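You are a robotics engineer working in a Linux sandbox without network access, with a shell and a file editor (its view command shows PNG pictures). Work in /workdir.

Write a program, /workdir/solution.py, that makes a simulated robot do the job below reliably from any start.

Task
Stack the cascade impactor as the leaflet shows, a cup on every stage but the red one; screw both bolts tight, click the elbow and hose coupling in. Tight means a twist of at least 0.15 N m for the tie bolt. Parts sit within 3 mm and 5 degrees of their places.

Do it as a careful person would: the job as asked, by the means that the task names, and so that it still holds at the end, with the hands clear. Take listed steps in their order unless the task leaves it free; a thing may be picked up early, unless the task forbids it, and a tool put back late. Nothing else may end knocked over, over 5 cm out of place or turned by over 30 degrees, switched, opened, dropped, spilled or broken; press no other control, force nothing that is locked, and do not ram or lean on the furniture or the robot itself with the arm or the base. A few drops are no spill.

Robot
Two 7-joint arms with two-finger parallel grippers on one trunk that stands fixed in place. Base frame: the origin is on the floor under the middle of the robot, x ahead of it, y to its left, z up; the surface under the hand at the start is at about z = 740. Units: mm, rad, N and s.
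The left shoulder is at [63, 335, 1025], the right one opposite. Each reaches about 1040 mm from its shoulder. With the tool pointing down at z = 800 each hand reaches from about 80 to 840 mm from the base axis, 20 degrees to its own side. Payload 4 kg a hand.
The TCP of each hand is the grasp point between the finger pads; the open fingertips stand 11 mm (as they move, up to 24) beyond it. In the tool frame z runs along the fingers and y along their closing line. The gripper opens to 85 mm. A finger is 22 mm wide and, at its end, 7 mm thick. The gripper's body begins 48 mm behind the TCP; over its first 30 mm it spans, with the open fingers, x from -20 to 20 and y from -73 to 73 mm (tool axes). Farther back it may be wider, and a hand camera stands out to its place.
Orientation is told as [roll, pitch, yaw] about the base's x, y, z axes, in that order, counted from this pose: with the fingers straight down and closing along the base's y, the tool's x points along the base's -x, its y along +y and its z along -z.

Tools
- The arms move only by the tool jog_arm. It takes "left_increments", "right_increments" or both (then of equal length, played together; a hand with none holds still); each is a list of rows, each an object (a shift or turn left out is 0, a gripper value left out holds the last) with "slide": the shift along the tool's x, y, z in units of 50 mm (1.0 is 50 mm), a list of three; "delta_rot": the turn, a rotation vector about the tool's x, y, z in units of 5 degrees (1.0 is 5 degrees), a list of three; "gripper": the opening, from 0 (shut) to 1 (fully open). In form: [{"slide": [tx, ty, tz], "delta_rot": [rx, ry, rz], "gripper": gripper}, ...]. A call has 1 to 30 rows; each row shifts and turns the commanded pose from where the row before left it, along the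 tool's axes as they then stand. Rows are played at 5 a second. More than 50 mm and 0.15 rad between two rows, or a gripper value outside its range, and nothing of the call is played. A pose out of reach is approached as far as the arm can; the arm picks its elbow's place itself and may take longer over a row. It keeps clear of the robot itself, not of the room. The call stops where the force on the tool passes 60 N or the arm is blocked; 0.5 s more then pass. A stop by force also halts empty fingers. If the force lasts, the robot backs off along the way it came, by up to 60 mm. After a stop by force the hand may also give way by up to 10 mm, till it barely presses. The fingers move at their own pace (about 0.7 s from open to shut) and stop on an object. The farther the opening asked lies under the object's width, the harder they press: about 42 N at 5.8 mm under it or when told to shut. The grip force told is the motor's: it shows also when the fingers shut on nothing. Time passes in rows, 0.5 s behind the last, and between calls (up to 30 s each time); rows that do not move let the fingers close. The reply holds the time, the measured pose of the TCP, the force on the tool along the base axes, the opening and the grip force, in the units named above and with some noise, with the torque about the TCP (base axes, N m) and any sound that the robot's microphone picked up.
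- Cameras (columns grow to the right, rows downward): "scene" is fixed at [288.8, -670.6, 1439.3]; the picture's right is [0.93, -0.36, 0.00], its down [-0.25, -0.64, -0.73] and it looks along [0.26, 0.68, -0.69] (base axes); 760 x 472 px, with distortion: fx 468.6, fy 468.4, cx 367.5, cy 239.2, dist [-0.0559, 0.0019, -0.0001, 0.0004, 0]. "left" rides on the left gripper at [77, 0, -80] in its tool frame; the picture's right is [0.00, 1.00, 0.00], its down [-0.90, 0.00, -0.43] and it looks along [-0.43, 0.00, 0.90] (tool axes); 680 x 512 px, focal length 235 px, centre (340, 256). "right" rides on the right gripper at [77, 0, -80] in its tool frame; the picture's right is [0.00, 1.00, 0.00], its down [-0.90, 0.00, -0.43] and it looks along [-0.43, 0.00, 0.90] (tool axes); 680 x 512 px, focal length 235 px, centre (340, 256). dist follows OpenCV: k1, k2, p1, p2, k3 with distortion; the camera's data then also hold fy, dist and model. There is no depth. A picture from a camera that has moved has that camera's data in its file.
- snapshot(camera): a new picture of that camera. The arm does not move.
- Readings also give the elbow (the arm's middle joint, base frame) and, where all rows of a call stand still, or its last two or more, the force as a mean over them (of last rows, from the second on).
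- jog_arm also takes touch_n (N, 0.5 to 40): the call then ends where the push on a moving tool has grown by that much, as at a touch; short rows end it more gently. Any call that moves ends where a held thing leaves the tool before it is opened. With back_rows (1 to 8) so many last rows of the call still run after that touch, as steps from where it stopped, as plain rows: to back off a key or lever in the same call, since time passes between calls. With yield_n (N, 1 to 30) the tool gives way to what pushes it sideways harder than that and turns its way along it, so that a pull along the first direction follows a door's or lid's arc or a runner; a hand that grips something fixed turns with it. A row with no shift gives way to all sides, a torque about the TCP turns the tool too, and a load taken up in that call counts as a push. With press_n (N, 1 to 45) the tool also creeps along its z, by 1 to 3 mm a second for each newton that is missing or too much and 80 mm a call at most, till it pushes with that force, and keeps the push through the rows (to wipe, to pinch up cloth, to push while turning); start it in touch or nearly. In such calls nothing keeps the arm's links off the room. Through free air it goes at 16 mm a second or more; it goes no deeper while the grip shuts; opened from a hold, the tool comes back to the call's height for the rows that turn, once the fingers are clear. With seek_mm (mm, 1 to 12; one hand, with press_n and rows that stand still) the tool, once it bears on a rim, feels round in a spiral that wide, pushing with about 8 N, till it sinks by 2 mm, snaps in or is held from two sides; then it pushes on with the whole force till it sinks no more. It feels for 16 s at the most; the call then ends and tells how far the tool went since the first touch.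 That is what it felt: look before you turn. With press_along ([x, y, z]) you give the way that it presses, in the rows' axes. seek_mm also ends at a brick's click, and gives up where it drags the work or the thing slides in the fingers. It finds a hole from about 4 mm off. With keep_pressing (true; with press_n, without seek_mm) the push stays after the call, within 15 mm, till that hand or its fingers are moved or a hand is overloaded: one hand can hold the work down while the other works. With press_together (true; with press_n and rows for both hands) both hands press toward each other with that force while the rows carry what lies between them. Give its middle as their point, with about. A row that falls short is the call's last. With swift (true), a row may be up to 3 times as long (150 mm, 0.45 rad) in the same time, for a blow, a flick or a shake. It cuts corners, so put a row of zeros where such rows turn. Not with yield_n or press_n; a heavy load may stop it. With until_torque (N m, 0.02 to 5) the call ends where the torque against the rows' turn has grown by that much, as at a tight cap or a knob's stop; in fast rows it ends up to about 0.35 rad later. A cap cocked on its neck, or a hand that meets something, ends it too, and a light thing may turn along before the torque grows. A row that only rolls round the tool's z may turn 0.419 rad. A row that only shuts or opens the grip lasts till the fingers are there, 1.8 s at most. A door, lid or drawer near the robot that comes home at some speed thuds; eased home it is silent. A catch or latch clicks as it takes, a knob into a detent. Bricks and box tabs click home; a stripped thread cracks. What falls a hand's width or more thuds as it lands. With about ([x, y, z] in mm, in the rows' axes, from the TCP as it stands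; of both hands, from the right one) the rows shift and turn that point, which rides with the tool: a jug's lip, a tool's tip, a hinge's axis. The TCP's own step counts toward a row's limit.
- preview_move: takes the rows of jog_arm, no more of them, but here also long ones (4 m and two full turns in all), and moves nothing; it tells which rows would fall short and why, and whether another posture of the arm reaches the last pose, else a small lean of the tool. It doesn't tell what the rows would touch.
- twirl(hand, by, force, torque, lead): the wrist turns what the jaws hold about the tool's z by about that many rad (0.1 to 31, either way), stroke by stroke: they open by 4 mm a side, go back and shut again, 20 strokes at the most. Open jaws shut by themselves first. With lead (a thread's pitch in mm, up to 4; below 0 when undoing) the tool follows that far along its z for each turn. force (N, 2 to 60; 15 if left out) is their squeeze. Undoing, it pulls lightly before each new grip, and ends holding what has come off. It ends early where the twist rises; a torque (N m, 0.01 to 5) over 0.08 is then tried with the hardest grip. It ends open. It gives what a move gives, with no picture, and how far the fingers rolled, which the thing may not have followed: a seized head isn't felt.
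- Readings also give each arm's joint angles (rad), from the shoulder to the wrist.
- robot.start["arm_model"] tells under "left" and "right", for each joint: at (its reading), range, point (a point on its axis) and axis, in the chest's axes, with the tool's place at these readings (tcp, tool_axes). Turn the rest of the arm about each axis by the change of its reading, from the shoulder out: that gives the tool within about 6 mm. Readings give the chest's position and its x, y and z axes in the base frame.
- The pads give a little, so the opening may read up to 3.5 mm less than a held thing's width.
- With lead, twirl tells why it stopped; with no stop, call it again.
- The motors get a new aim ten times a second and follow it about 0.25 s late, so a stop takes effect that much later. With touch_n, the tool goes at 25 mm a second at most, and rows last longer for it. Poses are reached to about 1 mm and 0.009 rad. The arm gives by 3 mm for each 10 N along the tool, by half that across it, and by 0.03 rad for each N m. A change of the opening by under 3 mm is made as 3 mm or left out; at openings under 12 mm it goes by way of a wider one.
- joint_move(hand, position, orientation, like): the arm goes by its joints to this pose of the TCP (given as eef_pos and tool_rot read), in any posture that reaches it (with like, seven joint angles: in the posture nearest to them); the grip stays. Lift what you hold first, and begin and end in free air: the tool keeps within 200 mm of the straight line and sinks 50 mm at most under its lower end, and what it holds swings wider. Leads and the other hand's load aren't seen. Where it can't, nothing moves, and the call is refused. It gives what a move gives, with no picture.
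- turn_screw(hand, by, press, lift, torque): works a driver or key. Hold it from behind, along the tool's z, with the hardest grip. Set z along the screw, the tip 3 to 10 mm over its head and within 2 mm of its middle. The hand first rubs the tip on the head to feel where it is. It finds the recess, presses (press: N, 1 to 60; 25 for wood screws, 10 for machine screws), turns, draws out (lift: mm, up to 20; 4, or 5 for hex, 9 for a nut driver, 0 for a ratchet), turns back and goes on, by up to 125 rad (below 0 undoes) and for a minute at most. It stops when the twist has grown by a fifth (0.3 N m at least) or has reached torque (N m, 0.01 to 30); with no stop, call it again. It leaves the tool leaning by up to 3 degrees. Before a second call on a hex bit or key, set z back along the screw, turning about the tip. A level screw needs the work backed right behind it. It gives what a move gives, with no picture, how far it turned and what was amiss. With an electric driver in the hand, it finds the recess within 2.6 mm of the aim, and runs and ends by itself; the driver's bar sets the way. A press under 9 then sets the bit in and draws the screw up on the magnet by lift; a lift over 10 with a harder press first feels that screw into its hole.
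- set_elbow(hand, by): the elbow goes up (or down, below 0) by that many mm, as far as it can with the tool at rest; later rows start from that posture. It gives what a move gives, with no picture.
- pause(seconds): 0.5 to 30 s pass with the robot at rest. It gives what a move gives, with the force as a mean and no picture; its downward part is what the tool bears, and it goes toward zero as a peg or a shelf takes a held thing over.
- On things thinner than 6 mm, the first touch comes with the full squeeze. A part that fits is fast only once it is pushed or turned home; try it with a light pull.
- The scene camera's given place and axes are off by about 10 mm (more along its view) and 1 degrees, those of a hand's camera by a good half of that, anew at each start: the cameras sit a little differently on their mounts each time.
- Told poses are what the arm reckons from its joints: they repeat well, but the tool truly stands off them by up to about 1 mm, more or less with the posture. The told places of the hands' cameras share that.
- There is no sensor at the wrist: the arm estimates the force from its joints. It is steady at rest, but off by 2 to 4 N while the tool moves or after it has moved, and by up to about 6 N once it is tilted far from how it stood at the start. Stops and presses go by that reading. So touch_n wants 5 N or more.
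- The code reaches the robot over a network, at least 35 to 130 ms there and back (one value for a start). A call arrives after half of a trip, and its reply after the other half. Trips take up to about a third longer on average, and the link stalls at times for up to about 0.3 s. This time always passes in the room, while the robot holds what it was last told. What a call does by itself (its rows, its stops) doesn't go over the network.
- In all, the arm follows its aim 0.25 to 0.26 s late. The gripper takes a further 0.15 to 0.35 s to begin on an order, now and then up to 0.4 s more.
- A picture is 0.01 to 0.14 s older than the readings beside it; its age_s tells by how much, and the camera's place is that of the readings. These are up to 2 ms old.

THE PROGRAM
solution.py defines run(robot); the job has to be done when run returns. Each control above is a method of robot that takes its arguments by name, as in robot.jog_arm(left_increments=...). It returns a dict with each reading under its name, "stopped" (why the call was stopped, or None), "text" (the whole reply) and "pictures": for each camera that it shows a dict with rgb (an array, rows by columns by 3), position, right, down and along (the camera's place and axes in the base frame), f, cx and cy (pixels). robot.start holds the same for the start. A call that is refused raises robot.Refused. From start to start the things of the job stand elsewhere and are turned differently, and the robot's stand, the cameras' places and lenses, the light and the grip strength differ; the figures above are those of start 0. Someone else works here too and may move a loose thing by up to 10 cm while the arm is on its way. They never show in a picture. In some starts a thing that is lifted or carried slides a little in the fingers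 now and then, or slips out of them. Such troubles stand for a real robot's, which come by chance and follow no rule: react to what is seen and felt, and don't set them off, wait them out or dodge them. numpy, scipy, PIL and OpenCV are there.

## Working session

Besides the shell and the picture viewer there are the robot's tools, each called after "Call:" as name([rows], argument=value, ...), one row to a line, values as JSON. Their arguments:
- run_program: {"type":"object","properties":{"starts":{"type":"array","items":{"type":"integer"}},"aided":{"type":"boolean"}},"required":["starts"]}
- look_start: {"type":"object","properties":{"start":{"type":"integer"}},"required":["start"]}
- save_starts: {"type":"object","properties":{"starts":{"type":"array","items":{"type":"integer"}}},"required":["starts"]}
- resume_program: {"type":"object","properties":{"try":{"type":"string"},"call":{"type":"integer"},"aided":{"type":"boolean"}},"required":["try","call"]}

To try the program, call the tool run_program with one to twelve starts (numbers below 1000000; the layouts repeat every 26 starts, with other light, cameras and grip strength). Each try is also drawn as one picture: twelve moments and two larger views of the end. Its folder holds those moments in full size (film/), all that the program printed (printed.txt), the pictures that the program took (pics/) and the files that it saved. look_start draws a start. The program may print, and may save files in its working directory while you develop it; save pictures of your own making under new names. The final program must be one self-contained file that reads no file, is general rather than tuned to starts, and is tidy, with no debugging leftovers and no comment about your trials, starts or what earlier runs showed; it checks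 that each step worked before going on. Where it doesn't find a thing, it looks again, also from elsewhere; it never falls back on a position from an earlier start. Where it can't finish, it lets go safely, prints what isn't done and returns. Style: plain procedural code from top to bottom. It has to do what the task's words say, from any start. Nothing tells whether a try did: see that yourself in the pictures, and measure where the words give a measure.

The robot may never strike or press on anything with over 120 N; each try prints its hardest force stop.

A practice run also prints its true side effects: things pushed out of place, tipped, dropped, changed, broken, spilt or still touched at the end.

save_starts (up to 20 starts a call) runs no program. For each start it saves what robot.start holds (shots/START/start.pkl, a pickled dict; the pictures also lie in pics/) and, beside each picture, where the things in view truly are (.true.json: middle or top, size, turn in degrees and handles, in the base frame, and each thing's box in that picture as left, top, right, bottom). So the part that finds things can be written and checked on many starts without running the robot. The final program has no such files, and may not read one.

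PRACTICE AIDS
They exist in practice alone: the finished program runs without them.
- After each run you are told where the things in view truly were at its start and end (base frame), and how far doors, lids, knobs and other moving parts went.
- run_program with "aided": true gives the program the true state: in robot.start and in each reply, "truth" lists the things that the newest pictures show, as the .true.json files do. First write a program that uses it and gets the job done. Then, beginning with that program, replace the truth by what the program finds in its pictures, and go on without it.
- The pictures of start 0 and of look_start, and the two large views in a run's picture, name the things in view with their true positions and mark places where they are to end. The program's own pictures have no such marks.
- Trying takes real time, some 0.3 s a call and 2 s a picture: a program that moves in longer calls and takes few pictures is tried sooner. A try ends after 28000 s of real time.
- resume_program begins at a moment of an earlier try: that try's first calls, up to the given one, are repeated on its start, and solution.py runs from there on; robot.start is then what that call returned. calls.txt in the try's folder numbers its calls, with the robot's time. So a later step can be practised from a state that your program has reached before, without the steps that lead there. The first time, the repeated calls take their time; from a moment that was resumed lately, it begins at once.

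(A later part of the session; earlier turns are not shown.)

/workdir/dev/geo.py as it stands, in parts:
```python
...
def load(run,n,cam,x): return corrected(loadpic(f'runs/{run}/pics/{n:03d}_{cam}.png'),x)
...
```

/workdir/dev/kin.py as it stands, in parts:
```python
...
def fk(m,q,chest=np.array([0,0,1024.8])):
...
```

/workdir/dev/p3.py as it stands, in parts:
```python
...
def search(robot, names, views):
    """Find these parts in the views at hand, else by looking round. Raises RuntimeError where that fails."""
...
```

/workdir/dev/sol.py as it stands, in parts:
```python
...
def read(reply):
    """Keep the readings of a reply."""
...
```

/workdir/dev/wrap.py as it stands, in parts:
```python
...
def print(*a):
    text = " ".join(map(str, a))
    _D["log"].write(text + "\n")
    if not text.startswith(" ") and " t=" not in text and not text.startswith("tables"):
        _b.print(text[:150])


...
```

```bash
cd /workdir; cat runs/021_start33/log.txt | cut -c1-220 | tail -n +18 | head -70
```

```text
    stock red [596. 252. 740.] 0.61 1 7
    stock cup 1 [ 490. -138.  740.] 0.63 0 6
    stock cup 2 [ 625. -337.  740.] 0.62 0 6
    stock cup 3 [752. -74. 740.] 0.61 0 6
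    stock cup 4 [ 578. -471.  740.] 0.63 0 6
    stock cup 5 [ 661. -208.  740.] 0.6 0 6
    stock cup 6 [ 599. -157.  740.] 0.6 0 6
tables [740.6 739.5] base [650.3 -20.6 740.1] -0.1
 == step 1 black call 26 real 124 cpu 27
black t=44.5 left cost 5.8 at [484. 259. 765.] [-90.   5.]
    [30] pic left gap 
    sight black r=0.50 moved [-1.3  1.2  0. ] yaw 0.0 | true err [-0.6  1.2 -0.4] at [483.0, 258.0, 753.0] tilt 0 yaw -24.0
      err [-0.1 -0.2  0. ] [ 0.  2. -1.] 
      err [ 0.1 -0.4 -0.8] [ 0.  2. -1.] 
    end [ 0.1 -0.4 -0.8] [ 2.5 -2.4  0.9]
    gap 56.0 q [ 2.52 -1.07  2.    1.96  1.16  0.95  0.48]
      err [-0.4 -0.4 -0.4] [ 0.  2. -1.] 
  put cost 4.6 at [650. -20. 794.] [-75.   5.]
    resync left [-4.8  7.6 10.3] [ 0.002 -0.001 -0.008]
    resync left [-4.3  7.4  9.1] [ 0.003 -0.001 -0.01 ]
the left hand does not get to [634.  43. 818.]; trying again
  put cost 4.6 at [650. -20. 794.] [-75.   5.]
    resync left [-2.6  6.3  4.8] [-0.009 -0.    -0.001]
    resync left [-2.   6.   4.1] [-0.009 -0.    -0.001]
the left hand does not get to [634.  43. 818.]; trying again
  put cost 4.6 at [650. -20. 794.] [-75.   5.]
    resync left [-1.4  6.3  3.4] [-0.009 -0.     0.009]
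    resync left [-1.4  6.2  3.3] [-0.009 -0.     0.008]
the left hand does not get to [634.  43. 818.]; trying again
      err [ 0.3 -0.7 -0.5] [ 0. -4.  3.] 
    [43] jog_arm stopped in row 11 (left hand): the force on the tool changed by as much as was asked; the commanded pose now lies on the row's line, as far along as the tool go 
      err [ 0.3 -0.9 -0. ] [ 0. -4.  3.] touch
    end [ 0.3 -0.9  0.4] [ 0.9 -3.1 -0.2]
      err [ 0.4 -0.8  0.4] [ 0. -4.  3.] 
    [46] pic left gap 
    [50] pic right gap 
    [52] pic right gap 
    [54] pic right gap 
    [56] pic right gap 
    stock base [651. -21. 740.] 0.66 0 1
black t=122.5 left cost 5.8 at [482. 260. 765.] [-90.   5.]
    [60] pic left gap 
    sight black r=0.48 moved [-0.3 -0.7  0. ] yaw 0.0 | true err [-0.9  1.5 -0.4] at [483.0, 257.0, 753.0] tilt 0 yaw -24.0
      err [-0.1 -0.3 -0.3] [0. 0. 2.] 
      err [ 0.4 -0.3  0.6] [0. 0. 2.] 
    end [ 0.4 -0.3  0.6] [-0.3 -3.  -0.1]
    gap 56.0 q [ 2.52 -1.06  2.01  1.96  1.15  0.94  0.48]
      err [0.3 0.3 0.9] [ 0. -2.  2.] 
  put cost 4.0 at [651. -20. 796.] [-75.   5.]
    [65] jog_arm stopped in row 5 (left hand): the held thing left the tool; the commanded pose is now the measured one ['heard: thud']
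    lost at [ 21. -29.  66.] 48.8
black slipped out of the fingers; trying again
    [66] jog_arm  ['heard: thud']
      err [ 0.1 -0.1  0. ] [0. 0. 0.] 
black t=149.6 left cost 5.8 at [482. 259. 765.] [-90.   5.]
    [69] pic left gap 
    sight black r=0.03 moved [ 1.6 -5.4  0. ] yaw 0.0 
    [71] pic left gap 
    [73] pic left gap 
    resync left [26.3 36.9  0.5] [-0.001 -0.003  0.01 ]
    resync left [26.4 37.2  1. ] [-0.003 -0.003  0.01 ]
the left hand does not get to [560.  10. 985.]; trying again
      err [ -0.4   1.8 -31.4] [-11.  -1.   0.] 
    resync left [ -0.4   1.8 -31.4] [-0.011 -0.001  0.   ]
black t=164.2 left cost 5.8 at [482. 259. 765.] [-90.   5.]
    [79] pic left gap 
    sight black r=0.02 moved [-0.6 -4.   0. ] yaw 0.0 
    [81] pic left gap 
    [83] pic left gap 
    resync left [25.  36.5  0.9] [-0.004 -0.005  0.003]
```

```bash
cd /workdir; for s in 31 40; do echo ==== $s; awk '/== step [0-9]+ coupling/{f=1} f' runs/021_start$s/log.txt | cut -c1-200 | head -64; done
```

```text
==== 31
 == step 20 coupling call 312 real 1857 cpu 46
coupling t=1010.0 right cost 16.1 at [ 734. -352.  816.] [ 98. -25.]
    [314] pic right gap 
    sight coupling r=0.73 moved [-0.4  0.7  0. ] yaw -0.0 
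      err [-1.5 -0.8 -0.5] [-2.  6. -6.] 
      err [-2.1 -0.4  0.2] [-2.  6. -6.] 
    end [-2.1 -0.4  0.2] [-1.7 -1.   2.1]
    gap 17.3 q [ 0.11  1.1  -0.13  0.88  0.59  1.24  1.33]
      err [-1.5  0.7  0.3] [-0.  5.  4.] 
  put cost 9.5 at [ 612. -139.  798.] [-104.  -25.]
    [321] pic right gap 
    load steady* r=0.43 n=83 [0.  0.7 0.1] [0. 0. 0.] 
    load slid r=0.46 n=84 [ 2.5  0.7 -1. ] [ 0.  -0.4 -0. ] 
    sight socket r=0.62 moved [-1.8 -1.1  0. ] yaw 0.0 
      err [-1.7 -0.3  0.8] [2. 6. 1.] 
      err [-1.3 -0.3  0.2] [2. 6. 1.] 
    [324] jog_arm stopped in row 7 (right hand): the force on the tool changed by as much as was asked; the commanded pose now lies on the row's line, as far along as the tool go 
      err [-0.7  0.4 -0. ] [-0. -2.  2.] touch
    end [-0.9  0.3  8.7] [-3.  -0.7  2. ]
    [325] jog_arm stopped in row 15 (right hand): it sank and bears again, or is held from two sides; the commanded pose is now the measured one ['heard: snap']
    press [ 1.2 -0.2 -0. ] [-1.7 -1.2  1.3]
    pull 2.1 [-1.4 -0.2 -6.9]
    [329] jog_arm  ['heard: pop']
      err [0.1 0.7 0.3] [-1.  5. -4.] 
coupling did not go into its place; trying again
  put cost 9.5 at [ 611. -139.  798.] [-104.  -25.]
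    [331] pic right gap 
    load steady r=0.46 n=80 [0.  0.5 1.1] [0. 0. 0.] 
    load slid* r=0.48 n=82 [ 1.4  0.1 -0.9] [-0.   3.5  0. ] 
    sight socket r=0.60 moved [ 0.2 -0.8  0. ] yaw 0.0 
  put cost 8.3 at [ 613. -144.  798.] [-89. -29.]
    [333] pic right gap 
    load steady r=0.50 n=82 [ 0.   0.2 -0. ] [0. 0. 0.] 
    load slid* r=0.53 n=81 [ 0.6  0.1 -0. ] [ 0.  -1.2  0. ] 
    sight socket r=0.60 moved [ 0. -1.  0.] yaw 0.0 
      err [-0.   0.2 -0. ] [1. 4. 3.] 
      err [ 0.1  0.4 -0.2] [1. 4. 3.] 
    [336] jog_arm stopped in row 6 (right hand): the force on the tool changed by as much as was asked; the commanded pose now lies on the row's line, as far along as the tool go 
      err [-0.  -0.6  0. ] [1. 4. 3.] touch
    end [-0.  -0.5  8.1] [-2.8 -1.7  4.5]
    [337] jog_arm stopped in row 15 (right hand): it sank and bears again, or is held from two sides; the commanded pose is now the measured one ['heard: snap']
    press [ 0.6  4.4 -0.9] [-1.8 -2.8  1. ]
    pull 2.5 [-2.5 -2.9 -8.4]
    [341] jog_arm  ['heard: pop']
      err [0.4 0.3 0.3] [-2.  4. -2.] 
coupling did not go into its place; trying again
  put cost 8.2 at [ 613. -144.  799.] [-89. -27.]
    [343] pic right gap 
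    load steady r=0.42 n=88 [-0.  -0.1  0.6] [0. 0. 0.] 
    load slid* r=0.51 n=92 [-2.1  0.1  0.5] [-0.   4.2  0. ] 
    sight socket r=0.60 moved [-0.1 -0.6  0. ] yaw 0.0 
  put cost 8.7 at [ 613. -145.  797.] [-89. -32.]
    [345] pic right gap 
    load steady r=0.57 n=91 [-0.   0.1  0.1] [0. 0. 0.] 
    load slid* r=0.57 n=91 [-0.3  0.1  0.1] [-0.   0.7 -0. ] 
    sight socket r=0.61 moved [ 0.  -0.5  0. ] yaw 0.0 
      err [ 0.2 -0.5 -0.2] [ 4.  3. -1.] 
      err [ 0.2 -0.1  0. ] [ 4.  3. -1.] 
    [348] jog_arm stopped in row 6 (right hand): the force on the tool changed by as much as was asked; the commanded pose now lies on the row's line, as far along as the tool go 
      err [ 0.4 -0.4 -0. ] [ 4.  3. -1.] touch
    end [ 0.4 -0.4  8.3] [-1.6 -1.   1.4]
    [349] jog_arm stopped in row 15 (right hand): it sank and bears again, or is held from two sides; the commanded pose is now the measured one ['heard: snap']
    press [ 0.   3.3 -0.9] [-4.6 -0.3  2.3]
    pull 2.1 [-1.9 -1.6 -7. ]
==== 40
 == step 20 coupling call 362 real 2051 cpu 51
coupling t=1084.1 right cost 16.5 at [ 727. -255.  815.] [106. -25.]
    [364] pic right gap 
    sight coupling r=0.74 moved [ 1.6 -0.3  0. ] yaw -0.0 
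      err [-2.1 -0.   0.1] [-3.  4. -3.] 
      err [-1.8 -0.3  0. ] [-3.  4. -3.] 
    end [-1.8 -0.3  0. ] [-0.6 -1.2  1.4]
    gap 16.3 q [ 0.26  1.1  -0.12  0.87  0.57  1.25  1.32]
      err [-1.8 -0.5  1. ] [-2.  4. -3.] 
  put cost 10.0 at [612. -90. 797.] [-105.  -25.]
    [371] pic right gap 
    load steady* r=0.42 n=75 [0.  0.6 1.2] [0. 0. 0.] 
    load slid r=0.47 n=78 [2.4 0.8 0.5] [ 0.  -1.1  0. ] 
    sight socket r=0.62 moved [-1.1  2.3  0. ] yaw 0.0 
      err [-1.1 -0.3  0.8] [ 2. -1.  2.] 
      err [-1.3 -0.1  0.9] [ 2. -1.  2.] 
    [374] jog_arm stopped in row 8 (right hand): the force on the tool changed by as much as was asked; the commanded pose now lies on the row's line, as far along as the tool go 
      err [ 0.6 -0.1  0. ] [ 5. -9. -0.] touch
    end [ 0.4 -0.1  6.4] [-1.1 -1.  -1.6]
    press [-1.5 -3.8  4.7] [-1.6  2.3  5. ]
    press more [-0.6 -2.9 -5.7] [-8.8 -1.5 33.3]
    pull 4.2 [-0.2  1.7  1.4]
      err [-3.7 -1.2 -2.5] [-2. 14.  9.] 
coupling did not go into its place; trying again
  put cost 10.9 at [611. -89. 796.] [-105.  -25.]
    [382] pic right gap 
    load steady r=0.14 n=76 [-0.   0.  -0.2] [0. 0. 0.] 
    load slid* r=0.50 n=72 [ 6.3  0.4 10.1] [ -0.  -13.7  -0.2] 
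    sight socket r=0.58 moved [0.4 1.3 0. ] yaw 0.0 
  put cost 47.7 at [612. -88. 788.] [-105.  -11.]
    [384] pic right gap 
    load steady r=0.45 n=67 [-0.  -0.1  0. ] [0. 0. 0.] 
    load slid* r=0.46 n=67 [ 0.2 -0.1  0.1] [ 0.  -0.6 -0. ] 
    sight socket r=0.57 moved [0.1 0.6 0. ] yaw 0.0 
      err [-1.7 -0.5 -0.7] [1. 7. 4.] 
      err [-1.3 -0.5 -1. ] [1. 7. 4.] 
    [387] jog_arm stopped in row 8 (right hand): the force on the tool changed by as much as was asked; the commanded pose now lies on the row's line, as far along as the tool go 
      err [1.1 1.9 0. ] [-0. -4. -2.] touch
    end [0.9 1.8 5.8] [-1.2 -0.5  0.9]
    [388] jog_arm stopped in row 15 (right hand): it sank and bears again, or is held from two sides; the commanded pose is now the measured one 
    press [0.3 1.  3.5] [0.6 0.6 1.2]
    press more [0.4 0.8 3.1] [-12.4  -5.   35.4]
    pull 4.3 [-0.2  0.  -1.4]
      err [-0.3  0.  -0. ] [ 3. -1.  1.] 
coupling did not go into its place; trying again
  put cost 115.4 at [612. -87. 788.] [-105.  -11.]
    [395] pic right gap 
    load steady r=0.45 n=67 [0.1 0.2 0. ] [0. 0. 0.] 
    load slid* r=0.46 n=67 [-0.6  0.2  0.5] [ 0.   0.3 -0. ] 
    sight socket r=0.58 moved [-0.  -0.1  0. ] yaw 0.0 
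      err [0.3 0.3 0.6] [-2.  1.  1.] 
      err [0.3 0.1 0.3] [-2.  1.  1.] 
    [398] jog_arm stopped in row 8 (right hand): the force on the tool changed by as much as was asked; the commanded pose now lies on the row's line, as far along as the tool go 
      err [ 0.7  1.4 -0. ] [-2.  1.  1.] touch
    end [0.7 1.4 6.8] [-1.7  0.6  1. ]
    [399] jog_arm stopped in row 15 (right hand): it sank and bears again, or is held from two sides; the commanded pose is now the measured one 
    press [0.  0.4 4.1] [-1.9  0.9  0. ]
    press more [0.1 0.3 3.8] [-14.6  -5.3  33.9]
    pull 4.1 [-1.9  0.3 -1.7]
      err [-0.1 -0.2 -0.5] [ 3.  4. -5.] 
coupling did not go into its place; trying again
    way cost 172 [[611.97, -86.82, 835.43, -1.84, -0.19], [581.8, -175.82, 835.43, -1.7, -0.19], [731.62, -264.82, 835.43, -1.55, -0.19], [731.62, -264.82, 830.43, -1.55, -0.19]]
      err [ 0.9  0.2 -0.3] [ 3.  0. -2.] 
    [407] jog_arm stopped in row 8 (right hand): the force on the tool changed by as much as was asked; the commanded pose now lies on the row's line, as far along as the tool go 
```

```bash
cd /workdir; head -30 runs/021_start33/calls.txt | cut -c1-250; sed -n 60,70p runs/021_start33/calls.txt | cut -c1-300; ls runs/021_start33; for s in 31 32 33 34 35 36 37 40 41; do grep -m1 ' gap .* q ' runs/021_start$s/log.txt; done
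```

```text
1 2.0 s jog_arm
2 4.4 s jog_arm
3 7.5 s jog_arm
4 8.4 s set_elbow
5 10.8 s jog_arm
6 14.7 s jog_arm
7 16.5 s jog_arm
8 17.3 s set_elbow
9 19.6 s jog_arm
10 19.6 s snapshot
11 22.1 s jog_arm
12 22.1 s snapshot
13 24.9 s jog_arm
14 24.9 s snapshot
15 27.4 s jog_arm
16 27.5 s snapshot
17 32.8 s jog_arm
18 34.5 s set_elbow
19 36.7 s jog_arm
20 36.7 s snapshot
21 39.2 s jog_arm
22 39.3 s snapshot
23 42.0 s jog_arm
24 42.0 s snapshot
25 44.5 s jog_arm
26 44.5 s snapshot
27 68.7 s jog_arm
28 69.5 s set_elbow
29 74.1 s jog_arm
30 74.2 s snapshot
60 135.8 s snapshot
61 138.1 s jog_arm
62 141.4 s jog_arm
63 143.6 s jog_arm
64 144.9 s jog_arm
65 146.5 s jog_arm
66 147.4 s jog_arm
67 149.6 s jog_arm
68 151.8 s jog_arm
69 151.8 s snapshot
70 156.4 s jog_arm
calls.txt
film
film.png
log.txt
pics
printed.txt
solution.py
state_01.pkl
    gap 56.1 q [ 0.16  0.74 -0.23  1.88 -0.04  0.52  1.54]
    gap 55.7 q [ 0.27  0.8   0.18  1.68 -0.22  0.5   0.02]
    gap 56.0 q [ 2.52 -1.07  2.    1.96  1.16  0.95  0.48]
    gap 55.6 q [ 0.12  1.14 -0.2   0.86  0.2   1.06 -0.02]
    gap 55.2 q [-0.05  0.92 -0.22  1.41  0.26  0.75 -0.26]
    gap 56.2 q [ 0.55  0.73  0.25  1.87 -0.2   0.51 -0.72]
    gap 55.0 q [ 0.57  0.82  0.54  1.87 -0.07  0.51 -1.43]
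    gap 55.7 q [ 0.07  0.77 -0.18  1.77  0.24  0.53 -0.13]
    gap 55.3 q [ 0.49  0.84 -0.1   1.58  0.1   0.64  0.15]
```

View /workdir/runs/021_start33/film.png

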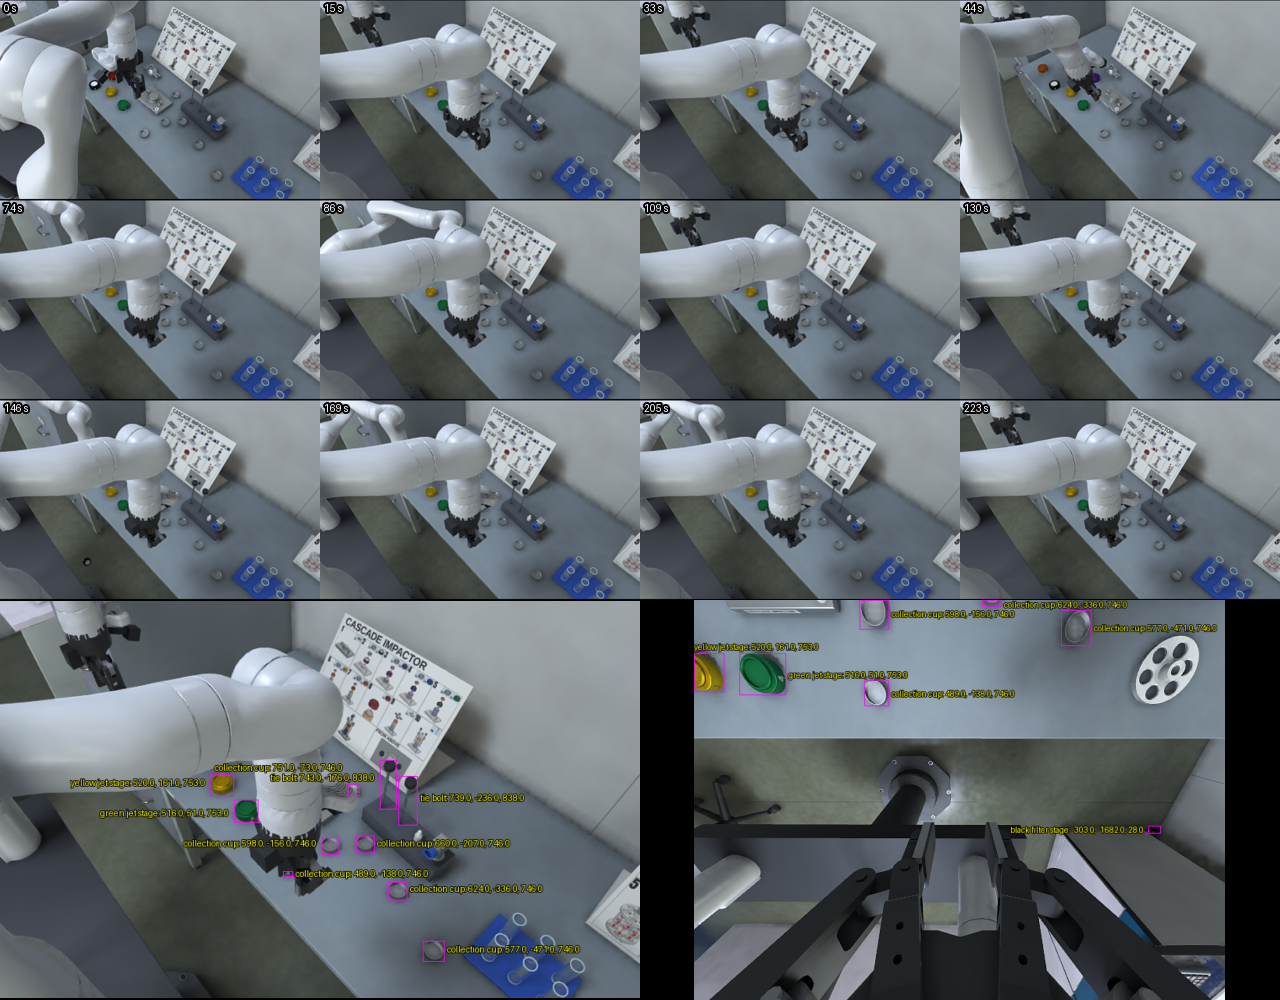

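Call:
save_starts(starts=[33])

```text
shots/33: start.pkl, pics/000_scene.true.json, pics/000_right.true.json, pics/000_left.true.json
```

```bash
cd /workdir; python - <<'EOF'
import pickle,glob,numpy as np
for f in sorted(glob.glob('shots/*/start.pkl'),key=lambda s:int(s.split('/')[1])):
    s=pickle.load(open(f,'rb'))
    print(f.split('/')[1], np.round(s['left_joint angles'],1), np.round(s['right_joint angles'],1), np.round(s['left_eef_pos']), np.round(s['right_eef_pos']))
for h in ('left','right'):
    m=s['arm_model'][h]
    print([j['range'] for j in m['joints']] if 'joints' in m else m)
EOF
head -18 runs/021_start33/log.txt | cut -c1-150; cat dev/kin.py | head -40
```

```text
0 [ 0.5  0.5  0.9  1.5 -0.4  1.3 -2.8] [ 0.4  0.4 -0.2  1.4  0.1  1.3  2.5] [ 528.  339. 1010.] [ 456.  -60. 1023.]
1 [-0.4  0.5 -0.9  1.5  0.4  1.4  2.5] [-0.4  0.3 -1.   1.5  0.3  1.5  2.5] [ 496.  224. 1024.] [ 422. -183. 1080.]
2 [ 0.4  0.4  0.7  1.5 -0.3  1.3 -2.8] [ 0.3  0.4 -0.4  1.3  0.2  1.5  2.5] [ 512.  361. 1020.] [ 452.  -86. 1088.]
3 [-0.2  0.4 -0.5  1.6  0.2  1.2  2.8] [-0.1  0.5 -0.7  1.4  0.4  1.4  2.5] [ 485.  246. 1008.] [ 517. -169. 1016.]
4 [-0.3  0.4 -0.7  1.5  0.3  1.3  2.7] [ 0.1  0.6 -0.6  1.3  0.3  1.3  2.5] [ 487.  242. 1022.] [ 532. -113.  982.]
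5 [-0.1  0.5 -0.6  1.5  0.3  1.3  2.6] [-0.1  0.6 -0.8  1.3  0.4  1.4  2.5] [ 506.  200. 1008.] [ 518. -165. 1038.]
6 [-0.2  0.3 -0.5  1.4  0.2  1.4  2.8] [-0.1  0.6 -0.8  1.4  0.4  1.4  2.5] [ 474.  265. 1080.] [ 516. -169. 1020.]
7 [-0.7  0.6 -1.7  1.6  0.6  1.6  2.2] [-0.2  0.4  0.5  1.4 -0.2  1.4 -2.4] [ 405.  218. 1086.] [ 456. -590. 1046.]
8 [-0.4  0.4 -0.8  1.6  0.3  1.2  2.6] [-0.   0.4 -0.7  1.4  0.2  1.4  2.4] [483. 250. 996.] [ 439. -134. 1069.]
9 [-0.6  0.5 -1.1  1.5  0.4  1.4  2.6] [ 0.3  0.4 -0.4  1.3  0.1  1.5  2.5] [ 466.  279. 1053.] [ 451.  -94. 1082.]
10 [-0.5  0.5 -1.1  1.6  0.5  1.3  2.5] [-0.3  0.3 -0.9  1.6  0.2  1.4  2.6] [479. 256. 992.] [ 415. -197. 1077.]
11 [-0.2  0.4 -0.6  1.5  0.2  1.3  2.7] [-0.4  0.1  0.3  1.7 -0.   1.4 -2.4] [ 492.  230. 1023.] [ 332. -546. 1076.]
12 [-0.3  0.4 -0.7  1.4  0.3  1.4  2.7] [-0.1  0.5 -0.7  1.3  0.4  1.4  2.5] [ 491.  234. 1057.] [ 519. -160. 1032.]
13 [ 0.6  0.5  1.1  1.4 -0.4  1.5 -2.7] [ 0.2  0.6 -0.5  1.2  0.3  1.4  2.5] [ 508.  361. 1067.] [ 538.  -80. 1010.]
14 [-0.6  0.6 -1.   1.4  0.5  1.4  2.7] [-0.1  0.6 -0.7  1.4  0.4  1.3  2.5] [ 523.  346. 1020.] [ 517. -167. 1002.]
15 [ 0.7  0.5  1.1  1.6 -0.5  1.4 -2.7] [-0.   0.4 -0.7  1.5  0.2  1.4  2.5] [ 501.  337. 1011.] [ 439. -138. 1051.]
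16 [-0.5  0.4 -1.   1.4  0.4  1.5  2.6] [-0.6  0.6 -1.2  1.5  0.5  1.4  2.4] [ 479.  256. 1068.] [ 480. -254. 1021.]
17 [-0.1  0.5 -0.7  1.4  0.3  1.3  2.6] [-0.3  0.6 -1.   1.5  0.5  1.3  2.4] [ 508.  194. 1008.] [ 501. -210.  999.]
18 [ 0.1  0.3 -0.6  1.4  0.2  1.5  2.5] [-0.2  0.6 -0.8  1.4  0.4  1.3  2.5] [ 439.  138. 1080.] [ 513. -180. 1002.]
19 [-0.7  0.6 -1.4  1.6  0.6  1.4  2.4] [-0.2  0.5 -0.9  1.4  0.4  1.4  2.5] [ 464.  283. 1014.] [ 505. -201. 1048.]
20 [-0.2  0.4 -0.5  1.6  0.2  1.2  2.8] [ 0.2  0.4 -0.5  1.4  0.2  1.4  2.4] [476. 263. 998.] [ 450.  -96. 1036.]
21 [-0.7  0.4 -1.2  1.5  0.4  1.5  2.7] [ 0.2  0.4 -0.4  1.4  0.2  1.4  2.5] [ 455.  296. 1074.] [ 448. -104. 1068.]
22 [ 0.5  0.4  0.9  1.6 -0.3  1.3 -2.7] [ 0.7  0.3 -0.1  1.5  0.   1.3  2.4] [ 496.  383. 1015.] [ 374.  -39. 1028.]
23 [ 0.1  0.5  0.7  1.3 -0.3  1.5 -2.5] [ 0.3  0.4 -0.4  1.4  0.2  1.3  2.4] [ 521.  488. 1048.] [ 453.  -78. 1029.]
24 [ 0.4  0.4  0.8  1.5 -0.3  1.3 -2.7] [ 0.4  0.4 -0.4  1.3  0.2  1.5  2.4] [ 491.  389. 1031.] [ 455.  -66. 1067.]
25 [-0.1  0.3 -0.4  1.5  0.1  1.4  2.8] [ 0.1  0.4 -0.6  1.4  0.2  1.4  2.4] [ 478.  257. 1059.] [ 447. -108. 1053.]
33 [ 2.4 -0.8  1.5  1.6  0.8  1.6  2.2] [ 0.1  0.3 -0.6  1.4  0.2  1.5  2.5] [ 476.  262. 1021.] [ 441. -132. 1081.]
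{'at': [2.43351, -0.83933, 1.46503, 1.61565, 0.83427, 1.61967, 2.17416], 'range': [[-3.05433, 3.05433], [-2.19911, 2.19911], [-3.05433, 3.05433], [0.03491, 2.53073], [-3.05433, 3.05433], [-2.04204, 2.04204], [-3.05433, 3.05433]], 'point': [[60.0, 330.0, -128.4], [63.5, 325.9, 0.0], [186.6, 422.9, 140.5], [301.8, 522.5, 285.8], [416.4, 348.9, 300.6], [476.3, 261.7, 305.7], [476.2, 261.6, 138.3]], 'axis': [[0.0, 0.0, -1.0], [0.6504, -0.7596, 0.0], [0.5653, 0.484, 0.668], [0.5732, 0.3518, -0.74], [0.5672, -0.8222, 0.0485], [0.8231, 0.5679, -0.0001], [-0.0002, 0.0002, -1.0]], 'slides': [False, False, False, False, False, False, False], 'tcp': [476.1, 261.7, -3.8], 'tool_axes': [[-1.0, -0.0006, 0.0002], [-0.0006, 1.0, 0.0002], [-0.0002, 0.0002, -1.0]]}
{'at': [0.06877, 0.3372, -0.5887, 1.39766, 0.1864, 1.46241, 2.48919], 'range': [[-3.05433, 3.05433], [-2.19911, 2.19911], [-3.05433, 3.05433], [0.03491, 2.53073], [-3.05433, 3.05433], [-2.04204, 2.04204], [-3.05433, 3.05433]], 'point': [[60.0, -330.0, -128.4], [60.4, -335.4, 0.0], [130.2, -336.9, 198.5], [196.0, -327.1, 398.2], [357.1, -196.4, 376.8], [440.7, -132.4, 365.3], [440.6, -132.4, 197.9]], 'axis': [[0.0, 0.0, 1.0], [-0.0688, 0.9976, 0.0], [-0.33, -0.0227, -0.9437], [-0.58, 0.7937, 0.1837], [-0.7905, -0.6028, 0.1084], [-0.6064, 0.7952, -0.0005], [-0.0001, 0.0006, 1.0]], 'slides': [False, False, False, False, False, False, False], 'tcp': [440.6, -132.4, 55.8], 'tool_axes': [[-1.0, 0.0008, -0.0001], [0.0008, 1.0, -0.0006], [0.0001, -0.0006, -1.0]]}
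    [10] pic left gap 
    [12] pic left gap 
    [14] pic left gap 
    [16] pic left gap 
    [20] pic right gap 
    [22] pic right gap 
    [24] pic right gap 
    [26] pic right gap 
    rack 1.06 [0.46, 0.49, 0.65, 0.52]
    stock base [650. -21. 740.] 0.62 0 1
    stock cone [768. 130. 740.] 0.6 0 1
    stock black [484. 258. 740.] 0.52 0 7
    stock purple [674. 159. 740.] 0.63 4 7
    stock blue [625. 339. 740.] 0.6 3 7
    stock green [515.  51. 740.] 0.64 5 7
    stock yellow [519. 161. 740.] 0.67 0 7
    stock orange [503. 414. 740.] 0.61 1 7
    stock red [596. 252. 740.] 0.61 1 7
from lib import *
def fk(m,q,chest=np.array([0,0,1024.8])):
    R=np.eye(3); t=np.zeros(3); pts=[]; axs=[]
    for i in range(7):
        a=np.array(m['axis'][i]); a/=np.linalg.norm(a); p=np.array(m['point'][i])
        pts.append(R@p+t+chest); axs.append(R@a)
        Ri=Rot.from_rotvec(a*(q[i]-m['at'][i])).as_matrix()
        t=R@(p-Ri@p)+t; R=R@Ri
    return R@np.array(m['tcp'])+t+chest, R@np.array(m['tool_axes']).T, np.array(pts), np.array(axs)
```

Call:
save_starts(starts=[100,101,102,103,104,105,106,107,108,109,110,111,112,113,114,115,116,117,118,119])

```text
shots/100: start.pkl, pics/000_scene.true.json, pics/000_right.true.json, pics/000_left.true.json
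shots/101: start.pkl, pics/000_scene.true.json, pics/000_right.true.json, pics/000_left.true.json
shots/102: start.pkl, pics/000_scene.true.json, pics/000_right.true.json, pics/000_left.true.json
shots/103: start.pkl, pics/000_scene.true.json, pics/000_right.true.json, pics/000_left.true.json
shots/104: start.pkl, pics/000_scene.true.json, pics/000_right.true.json, pics/000_left.true.json
shots/105: start.pkl, pics/000_scene.true.json, pics/000_right.true.json, pics/000_left.true.json
shots/106: start.pkl, pics/000_scene.true.json, pics/000_right.true.json, pics/000_left.true.json
shots/107: start.pkl, pics/000_scene.true.json, pics/000_right.true.json, pics/000_left.true.json
shots/108: start.pkl, pics/000_scene.true.json, pics/000_right.true.json, pics/000_left.true.json
shots/109: start.pkl, pics/000_scene.true.json, pics/000_right.true.json, pics/000_left.true.json
shots/110: start.pkl, pics/000_scene.true.json, pics/000_right.true.json, pics/000_left.true.json
shots/111: start.pkl, pics/000_scene.true.json, pics/000_right.true.json, pics/000_left.true.json
shots/112: start.pkl, pics/000_scene.true.json, pics/000_right.true.json, pics/000_left.true.json
shots/113: start.pkl, pics/000_scene.true.json, pics/000_right.true.json, pics/000_left.true.json
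shots/114: start.pkl, pics/000_scene.true.json, pics/000_right.true.json, pics/000_left.true.json
shots/115: start.pkl, pics/000_scene.true.json, pics/000_right.true.json, pics/000_left.true.json
shots/116: start.pkl, pics/000_scene.true.json, pics/000_right.true.json, pics/000_left.true.json
shots/117: start.pkl, pics/000_scene.true.json, pics/000_right.true.json, pics/000_left.true.json
shots/118: start.pkl, pics/000_scene.true.json, pics/000_right.true.json, pics/000_left.true.json
shots/119: start.pkl, pics/000_scene.true.json, pics/000_right.true.json, pics/000_left.true.json
```

Call:
save_starts(starts=[120,121,122,123,124,125,126,127,128,129,130,131,132,133,134,135,136,137,138,139])

```text
shots/120: start.pkl, pics/000_scene.true.json, pics/000_right.true.json, pics/000_left.true.json
shots/121: start.pkl, pics/000_scene.true.json, pics/000_right.true.json, pics/000_left.true.json
shots/122: start.pkl, pics/000_scene.true.json, pics/000_right.true.json, pics/000_left.true.json
shots/123: start.pkl, pics/000_scene.true.json, pics/000_right.true.json, pics/000_left.true.json
shots/124: start.pkl, pics/000_scene.true.json, pics/000_right.true.json, pics/000_left.true.json
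shots/125: start.pkl, pics/000_scene.true.json, pics/000_right.true.json, pics/000_left.true.json
shots/126: start.pkl, pics/000_scene.true.json, pics/000_right.true.json, pics/000_left.true.json
shots/127: start.pkl, pics/000_scene.true.json, pics/000_right.true.json, pics/000_left.true.json
shots/128: start.pkl, pics/000_scene.true.json, pics/000_right.true.json, pics/000_left.true.json
shots/129: start.pkl, pics/000_scene.true.json, pics/000_right.true.json, pics/000_left.true.json
shots/130: start.pkl, pics/000_scene.true.json, pics/000_right.true.json, pics/000_left.true.json
shots/131: start.pkl, pics/000_scene.true.json, pics/000_right.true.json, pics/000_left.true.json
shots/132: start.pkl, pics/000_scene.true.json, pics/000_right.true.json, pics/000_left.true.json
shots/133: start.pkl, pics/000_scene.true.json, pics/000_right.true.json, pics/000_left.true.json
shots/134: start.pkl, pics/000_scene.true.json, pics/000_right.true.json, pics/000_left.true.json
shots/135: start.pkl, pics/000_scene.true.json, pics/000_right.true.json, pics/000_left.true.json
shots/136: start.pkl, pics/000_scene.true.json, pics/000_right.true.json, pics/000_left.true.json
shots/137: start.pkl, pics/000_scene.true.json, pics/000_right.true.json, pics/000_left.true.json
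shots/138: start.pkl, pics/000_scene.true.json, pics/000_right.true.json, pics/000_left.true.json
shots/139: start.pkl, pics/000_scene.true.json, pics/000_right.true.json, pics/000_left.true.json
```

```bash
cd /workdir; python - <<'EOF'
import pickle,glob,numpy as np
Q=[]
for f in sorted(glob.glob('shots/*/start.pkl'),key=lambda s:int(s.split('/')[1])):
    s=pickle.load(open(f,'rb'))
    for h in ('left','right'):
        q=np.array(s[h+'_joint angles']); Q.append(np.r_[q,s[h+'_eef_pos']])
        if q[1]<0.2 or abs(q[0])>0.8 or abs(q[2])>1.5 or q[5]<0 or abs(q[4])>1: print(f.split('/')[1],h,np.round(q,1),np.round(s[h+'_eef_pos']),s[h+'_tool_rot'])
Q=np.array(Q); print(Q.min(0).round(1),Q.max(0).round(1),len(Q))
EOF
```

```text
7 left [-0.7  0.6 -1.7  1.6  0.6  1.6  2.2] [ 405.  218. 1086.] [-0.002, -0.002, 0.0]
11 right [-0.4  0.1  0.3  1.7 -0.   1.4 -2.4] [ 332. -546. 1076.] [-0.002, 0.0, -0.002]
33 left [ 2.4 -0.8  1.5  1.6  0.8  1.6  2.2] [ 476.  262. 1021.] [0.0, 0.0, 0.0]
108 left [ 2.4 -0.8  1.4  1.5  0.8  1.7  2.2] [ 473.  268. 1073.] [0.0, 0.0, 0.0]
116 left [-0.8  0.5 -1.4  1.6  0.5  1.4  2.6] [ 447.  310. 1034.] [0.0, -0.002, 0.0]
117 left [-0.9  0.6 -1.5  1.6  0.6  1.6  2.5] [ 435.  326. 1077.] [0.0, 0.0, 0.0]
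120 left [-0.   0.2 -0.5  1.5  0.1  1.4  2.7] [ 416.  195. 1091.] [0.002, 0.0, -0.004]
134 left [ 2.3 -0.8  1.3  1.5  0.8  1.8  2.3] [ 455.  298. 1091.] [0.0, 0.0, 0.002]
[-9.000e-01 -8.000e-01 -1.700e+00  1.200e+00 -6.000e-01  1.200e+00
 -2.800e+00  3.321e+02 -5.905e+02  9.821e+02] [2.4000e+00 8.0000e-01 1.5000e+00 1.7000e+00 8.0000e-01 1.8000e+00
 2.8000e+00 5.7230e+02 5.0070e+02 1.0913e+03] 134
```

```bash
cd /workdir/dev; python - <<'EOF'
from kin import *
import pickle
from scipy.optimize import least_squares
s=pickle.load(open('../shots/0/start.pkl','rb'))
for h,sg in (('left',1),('right',-1)):
    m=s['arm_model'][h]
    def f(q):
        p,R,_,_=fk(m,q)
        return np.r_[(p-[380,290*sg,1040])/100,(R-np.diag([1,-1,-1])).ravel(),q[2]*0.1]
    r=least_squares(f,[0,0.2,0,1.6,0,1.3,0]); print(h,r.x.round(2),r.cost)
m=pickle.load(open('../shots/33/start.pkl','rb'))['arm_model']['left']
q0=np.array(m['at']); q1=np.array([0.14,0.1,0,1.76,0,1.28,0.14])
for t in np.linspace(0,1,9):
    p,R,pts,_=fk(m,q0+(q1-q0)*t); print(p.round(),R[:,2].round(2),pts[3].round())
EOF
```

```text
left [ 0.12  0.05  0.    1.82  0.    1.26 -0.12] 4.830246643622573e-13
right [ 0.12  0.05  0.    1.82  0.    1.26 -0.12] 1.6402493383288755e-13
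[ 476.  262. 1021.] [-0.  0. -1.] [ 302.  522. 1311.]
[ 458.  296. 1086.] [ 0.12 -0.08 -0.99] [ 217.  554. 1345.]
[ 430.  315. 1137.] [ 0.22 -0.09 -0.97] [ 135.  552. 1374.]
[ 404.  317. 1168.] [ 0.3  -0.06 -0.95] [  68.  522. 1399.]
[ 386.  307. 1177.] [ 0.32  0.   -0.95] [  25.  474. 1419.]
[ 380.  293. 1164.] [ 0.29  0.05 -0.95] [  10.  419. 1433.]
[ 384.  282. 1133.] [ 0.22  0.09 -0.97] [  23.  370. 1442.]
[ 392.  278. 1091.] [ 0.12  0.07 -0.99] [  57.  338. 1446.]
[ 400.  281. 1044.] [ 0. -0. -1.] [ 102.  329. 1443.]
```

```bash
cd /workdir; grep -H -B1 'lost at' runs/*/log.txt | grep -v '^--' | sed 's/the held thing left the tool; the commanded pose is now the measured one/LEFT/; s/runs.//; s/.log.txt//' | cut -c1-150
```

```text
019_start12-    [59] jog_arm stopped in row 6 (right hand): LEFT 
019_start12:    lost at [-66. -17.  95.] 30.1
019_start12-    [118] jog_arm stopped in row 5 (left hand): LEFT 
019_start12:    lost at [ -5. -52.  71.] 48.7
019_start12-    [144] jog_arm stopped in row 4 (right hand): LEFT 
019_start12:    lost at [-1. -0. 25.] 30.1
019_start13-    [94] jog_arm stopped in row 4 (left hand): LEFT 
019_start13:    lost at [ 0.  1. 25.] 48.5
019_start13-    [167] jog_arm stopped in row 7 (left hand): LEFT 
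019_start13:    lost at [ 46. -73. 121.] 48.5
019_start19-    [65] jog_arm stopped in row 4 (right hand): LEFT 
019_start19:    lost at [-21.  -6.  95.] 48.4
019_start19-    [182] jog_arm stopped in row 6 (right hand): LEFT 
019_start19:    lost at [ 36.  45. 104.] 30.8
019_start2-    [174] jog_arm stopped in row 4 (right hand): LEFT 
019_start2:    lost at [ 0.  1. 26.] 30.7
019_start22-    [111] jog_arm stopped in row 4 (right hand): LEFT 
019_start22:    lost at [ 9. 27. 72.] 30.0
021_start33-    [65] jog_arm stopped in row 5 (left hand): LEFT ['heard: thud']
021_start33:    lost at [ 21. -29.  66.] 48.8
021_start36-    [83] jog_arm stopped in row 8 (right hand): LEFT 
021_start36:    lost at [41. 47. 93.] 31.2
021_start40-    [102] jog_arm stopped in row 9 (left hand): LEFT 
021_start40:    lost at [ -23. -105.   91.] 48.8
021_start40-    [138] jog_arm stopped in row 6 (right hand): LEFT 
021_start40:    lost at [-14.  79.  92.] 30.8
021_start40-    [300] jog_arm stopped in row 5 (right hand): LEFT 
021_start40:    lost at [ 0.  1. 44.] 13.1
```

```bash
cd /workdir; awk '/cup 5 t=/{f=1} f' runs/021_start36/log.txt | grep -v '      err' | cut -c1-170 | head -50; grep -n -B8 -A6 'did not close' runs/021_start35/log.txt | cut -c1-170
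```

```text
cup 5 t=159.5 right cost 0.5 at [554. -99. 768.] [15.  5.]
    [78] pic right gap 
    sight cup 5 r=0.65 moved [-1.1 -0.   0. ] yaw 0.0 | true err [-1.  -0.2 -0.2] at [555.0, -99.0, 746.0] tilt 0 yaw -65.0
    end [0.3 0.4 0.3] [ 0.9  0.1 -0.6]
    gap 37.1 q [ 0.56  0.83  0.2   1.59 -0.22  0.66 -0.01]
  put cost 0.3 at [650. -20. 838.] [30.  5.]
    [83] jog_arm stopped in row 8 (right hand): the held thing left the tool; the commanded pose is now the measured one 
    lost at [41. 47. 93.] 31.2
cup 5 slipped out of the fingers; trying again
cup 5 t=181.4 right cost 0.5 at [553. -99. 768.] [15.  5.]
    [87] pic right gap 
    sight cup 5 r=0.06 moved [ 4.8 -3.1  0. ] yaw 0.0 
    [89] pic right gap 
    [91] pic right gap 
    [93] pic right gap 
    [95] pic right gap 
    stock cup 5 [ 917. -148.  739.] 0.41 0 1
cup 5 t=197.0 right cost 4.7 at [ 909. -150.  770.] [15. 35.]
    [97] pic right gap 
    sight cup 5 r=0.21 moved [ 5.5 -6.5  0. ] yaw 0.0 
    [99] pic right gap 
    [101] pic right gap 
    [103] pic right gap 
    [105] pic right gap 
    stock cup 5 [ 941. -151.  739.] 0.39 0 1
cup 5 t=218.1 right cost 7.0 at [ 932. -153.  769.] [15. 40.]
    [107] pic right gap 
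    sight cup 5 r=0.19 moved [-5.1 -0.2  0. ] yaw 0.0 
    [109] pic right gap 
    [111] pic right gap 
    [113] pic right gap 
    [115] pic right gap 
    [119] pic left gap 
    [121] pic left gap 
    [123] pic left gap 
    [125] pic left gap 
    stock cup 5 [585. -69. 739.] 0.4 0 1
cup 5 t=255.4 left cost 8.2 at [581. -69. 770.] [ 0. 20.]
    [127] pic left gap 
    sight cup 5 r=0.27 moved [-0.2  0.4  0. ] yaw 0.0 | true err [-0.2 -0.1 -9.2] at [585.0, -68.0, 755.0] tilt 34 yaw -95.0
    [131] pic right gap 
    [133] pic right gap 
    [135] pic right gap 
    [137] pic right gap 
    [141] pic left gap 
    [143] pic left gap 
    [145] pic left gap 
    [147] pic left gap 
    stock cup 5 [584. -68. 739.] 0.38 0 1
cup 5 does not stay where it is seen; trying again
174- == step 8 cup 2 call 135 real 417 cpu 36
175-cup 2 t=288.3 right cost 1.4 at [ 531. -107.  769.] [60. 10.]
176-    [139] pic right gap 
177-    sight cup 2 r=0.58 moved [ 0.2 -0.1  0. ] yaw 0.0 | true err [ 0.3 -0.1 -0.2] at [532.0, -105.0, 746.0] tilt 0 yaw 89.0
178-      err [-0.4  0.  -0.5] [ 2. -3.  2.] 
179-      err [-0.4 -0.1 -0.3] [ 2. -3.  2.] 
180-    end [-0.4 -0.1 -0.3] [-0.3  1.  -0.2]
181-    gap 30.8 q [ 0.43  0.77  0.08  1.75 -0.35  0.51  0.97]
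182:the fingers did not close on cup 2; trying again
183-      err [ 0.1 -0.5 -0.2] [ 2. -3.  2.] 
184-cup 2 t=307.1 right cost 1.4 at [ 531. -107.  769.] [60. 10.]
185-    [146] pic right gap 
186-    sight cup 2 r=0.05 moved [ 8.6 -7.3  0. ] yaw 0.0 
187-    stock cup 2 [553. -37. 739.] 0.46 0 1
188-cup 2 t=308.9 left cost 0.9 at [552. -36. 768.] [-15.   5.]
```

```bash
cd /workdir; python - <<'EOF'
import glob,re,numpy as np
for f in sorted(glob.glob('runs/*/log.txt')):
    L=open(f).read().split('\n')
    for i,l in enumerate(L):
        if 'lost at' in l:
            name=L[i+1].split(' slipped')[0]
            pre=[x for x in L[:i] if x.startswith(name+' t=')][-1]
            p0=[x for x in L[:i] if x.startswith('    sight '+name+' ')][-1]
            post=[x for x in L[i:] if x.startswith('    sight '+name+' ') and 'true err' in x][:1]
            g=lambda s:np.array(eval(re.search(r'at (\[[^\]]*\]) tilt',s).group(1))) if 'true err' in s else np.zeros(3)
            print(f[5:-8],name,pre.split(' at ')[1][-14:],l.strip(),'| landed rel',(g(post[0])-g(p0)) if post else None, post[0].split('tilt')[1][:4] if post else '')
EOF
awk '/cup 5 t=/{f=1} f' runs/021_start36/log.txt | grep -v '      err' | grep -v ' pic ' | grep -A14 'sight cup 5 r=0.[3-9]' | sed -n '16,50p' | cut -c1-170
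```

```text
019_start12 cup 6 69.] [30. 15.] lost at [-66. -17.  95.] 30.1 | landed rel [  3. -22.   0.]  0 y
019_start12 blue 65.] [ 0. 10.] lost at [ -5. -52.  71.] 48.7 | landed rel [ 13. -32.   0.]  0 y
019_start12 cup 3 68.] [30.  5.] lost at [-1. -0. 25.] 30.1 | landed rel [-2.  0.  0.]  0 y
019_start13 blue  764.] [0. 0.] lost at [ 0.  1. 25.] 48.5 | landed rel [-1.  1.  0.]  0 y
019_start13 yellow .] [-15.   0.] lost at [ 46. -73. 121.] 48.5 | landed rel [ 17. -58.   0.]  0 y
019_start19 purple 66.] [15. 15.] lost at [-21.  -6.  95.] 48.4 | landed rel [-2. 14.  0.]  0 y
019_start19 cup 2 68.] [15.  0.] lost at [ 36.  45. 104.] 30.8 | landed rel [ 3. 24.  0.]  0 y
019_start2 cup 2 .] [-90.  10.] lost at [ 0.  1. 26.] 30.7 | landed rel [0. 0. 0.]  0 y
019_start22 cup 5 69.] [15.  5.] lost at [ 9. 27. 72.] 30.0 | landed rel [-2.  8.  0.]  0 y
021_start33 black .] [-90.   5.] lost at [ 21. -29.  66.] 48.8 | landed rel None 
021_start36 cup 5 68.] [15.  5.] lost at [41. 47. 93.] 31.2 | landed rel [30. 31.  9.]  34 
021_start40 blue 64.] [15.  5.] lost at [ -23. -105.   91.] 48.8 | landed rel [-16. -90.   0.]  0 y
021_start40 cup 2 69.] [30. 10.] lost at [-14.  79.  92.] 30.8 | landed rel [-6. 30.  0.]  0 y
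021_start40 bolt 2 46.] [16. 10.] lost at [ 0.  1. 44.] 13.1 | landed rel [ 1. -2.  0.]  2 y
--
    sight cup 5 r=0.30 moved [-0.4  1.   0. ] yaw 0.0 | true err [-0.5  0.3 -9.2] at [585.0, -68.0, 755.0] tilt 34 yaw -95.0
    stock cup 5 [585. -69. 739.] 0.4 0 1
cup 5 t=371.6 left cost 8.0 at [581. -69. 770.] [ 0. 20.]
    sight cup 5 r=0.29 moved [0.6 1.  0. ] yaw 0.0 | true err [ 0.4  0.4 -9.2] at [585.0, -68.0, 755.0] tilt 34 yaw -95.0
    stock cup 5 [585. -68. 739.] 0.37 0 1
cup 5 t=409.4 left cost 7.9 at [580. -68. 770.] [ 0. 20.]
    sight cup 5 r=0.27 moved [0.6 0.8 0. ] yaw 0.0 | true err [ 0.3  0.6 -9.2] at [585.0, -68.0, 755.0] tilt 34 yaw -95.0
    stock cup 5 [585. -68. 739.] 0.37 0 1
cup 5 does not stay where it is seen; trying again
cup 5 t=452.2 left cost 7.9 at [580. -68. 770.] [ 0. 20.]
    sight cup 5 r=0.29 moved [0.3 1.  0. ] yaw 0.0 | true err [-0.1  0.6 -9.2] at [585.0, -68.0, 755.0] tilt 34 yaw -95.0
    stock cup 5 [584. -68. 739.] 0.39 0 1
cup 5 t=488.6 left cost 7.8 at [580. -68. 770.] [ 0. 20.]
    sight cup 5 r=0.29 moved [0.4 1.2 0. ] yaw 0.0 | true err [-0.1  0.9 -9.2] at [585.0, -68.0, 755.0] tilt 34 yaw -95.0
    stock cup 5 [584. -68. 739.] 0.38 0 1
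--
    sight cup 5 r=0.32 moved [0.3 1.2 0. ] yaw 0.0 | true err [-0.2  0.7 -9.2] at [585.0, -68.0, 755.0] tilt 34 yaw -95.0
    end [ 0.1 -0.9  0.7] [-1.3  0.5 -1. ]
    gap 37.4 q [ 1.22  1.11  0.93  1.38 -0.86  0.77 -0.18]
  put cost 0.7 at [647. -17. 840.] [-30.  20.]
    load steady* r=0.23 n=172 [-1.2 -0.1 -0. ] [0. 0. 0.] | true err [ 0.1 -0.6 -9.4] at [596.0, 13.0, 849.0] tilt 33 yaw -126.0
    load slid r=0.27 n=157 [-3.8 -0.1  7.5] [ 0. 10. -0.] | true err [ 1.4 -1.3 -1.9] at [596.0, 13.0, 849.0] tilt 33 yaw -126.0
    sight purple r=0.64 moved [ 0.7 -0.8  0. ] yaw 0.0 | true err [ 0.5  0.5 -1.2] at [651.0, -21.0, 802.0] tilt 0 yaw 80.0
    end [-0.  -0.9 -0.4] [-0.7 -0.2  0. ]
    sight cup 5 r=0.46 moved [ 1.9 -2.   0. ] yaw 0.0 | true err [ 0.4 -0.4 -3.2] at [653.0, -22.0, 818.0] tilt 9 yaw -128.0
 == step 5 blue call 601 real 1450 cpu 133
blue t=1074.7 left cost 0.8 at [612. 210. 764.] [-15.   5.]
    sight blue r=0.61 moved [-1.   0.2  0. ] yaw 0.0 | true err [-1.   0.4 -1.2] at [613.0, 210.0, 753.0] tilt 0 yaw 118.0
    end [ 0.5 -0.1  0.6] [-0.4 -0.6 -1.4]
    gap 56.2 q [ 0.62  0.96  0.74  1.53 -0.82  0.87  0.66]
  put cost 0.7 at [651. -20. 833.] [-30.   5.]
    load steady* r=0.62 n=300 [-0.2 -0.3  0. ] [0. 0. 0.] | true err [-0.6  0.8 -0.5] at [596.0, 11.0, 845.0] tilt 0 yaw 103.0
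    load slid r=0.69 n=309 [-0.1 -0.3  0.1] [ 0.  -1.4 -0. ] | true err [-0.4  0.7 -0.4] at [596.0, 11.0, 845.0] tilt 0 yaw 103.0
    sight purple r=0.68 moved [-0.5  0.3  0. ] yaw 0.0 | true err [-0.   0.8 -1.2] at [651.0, -21.0, 802.0] tilt 0 yaw 80.0
```

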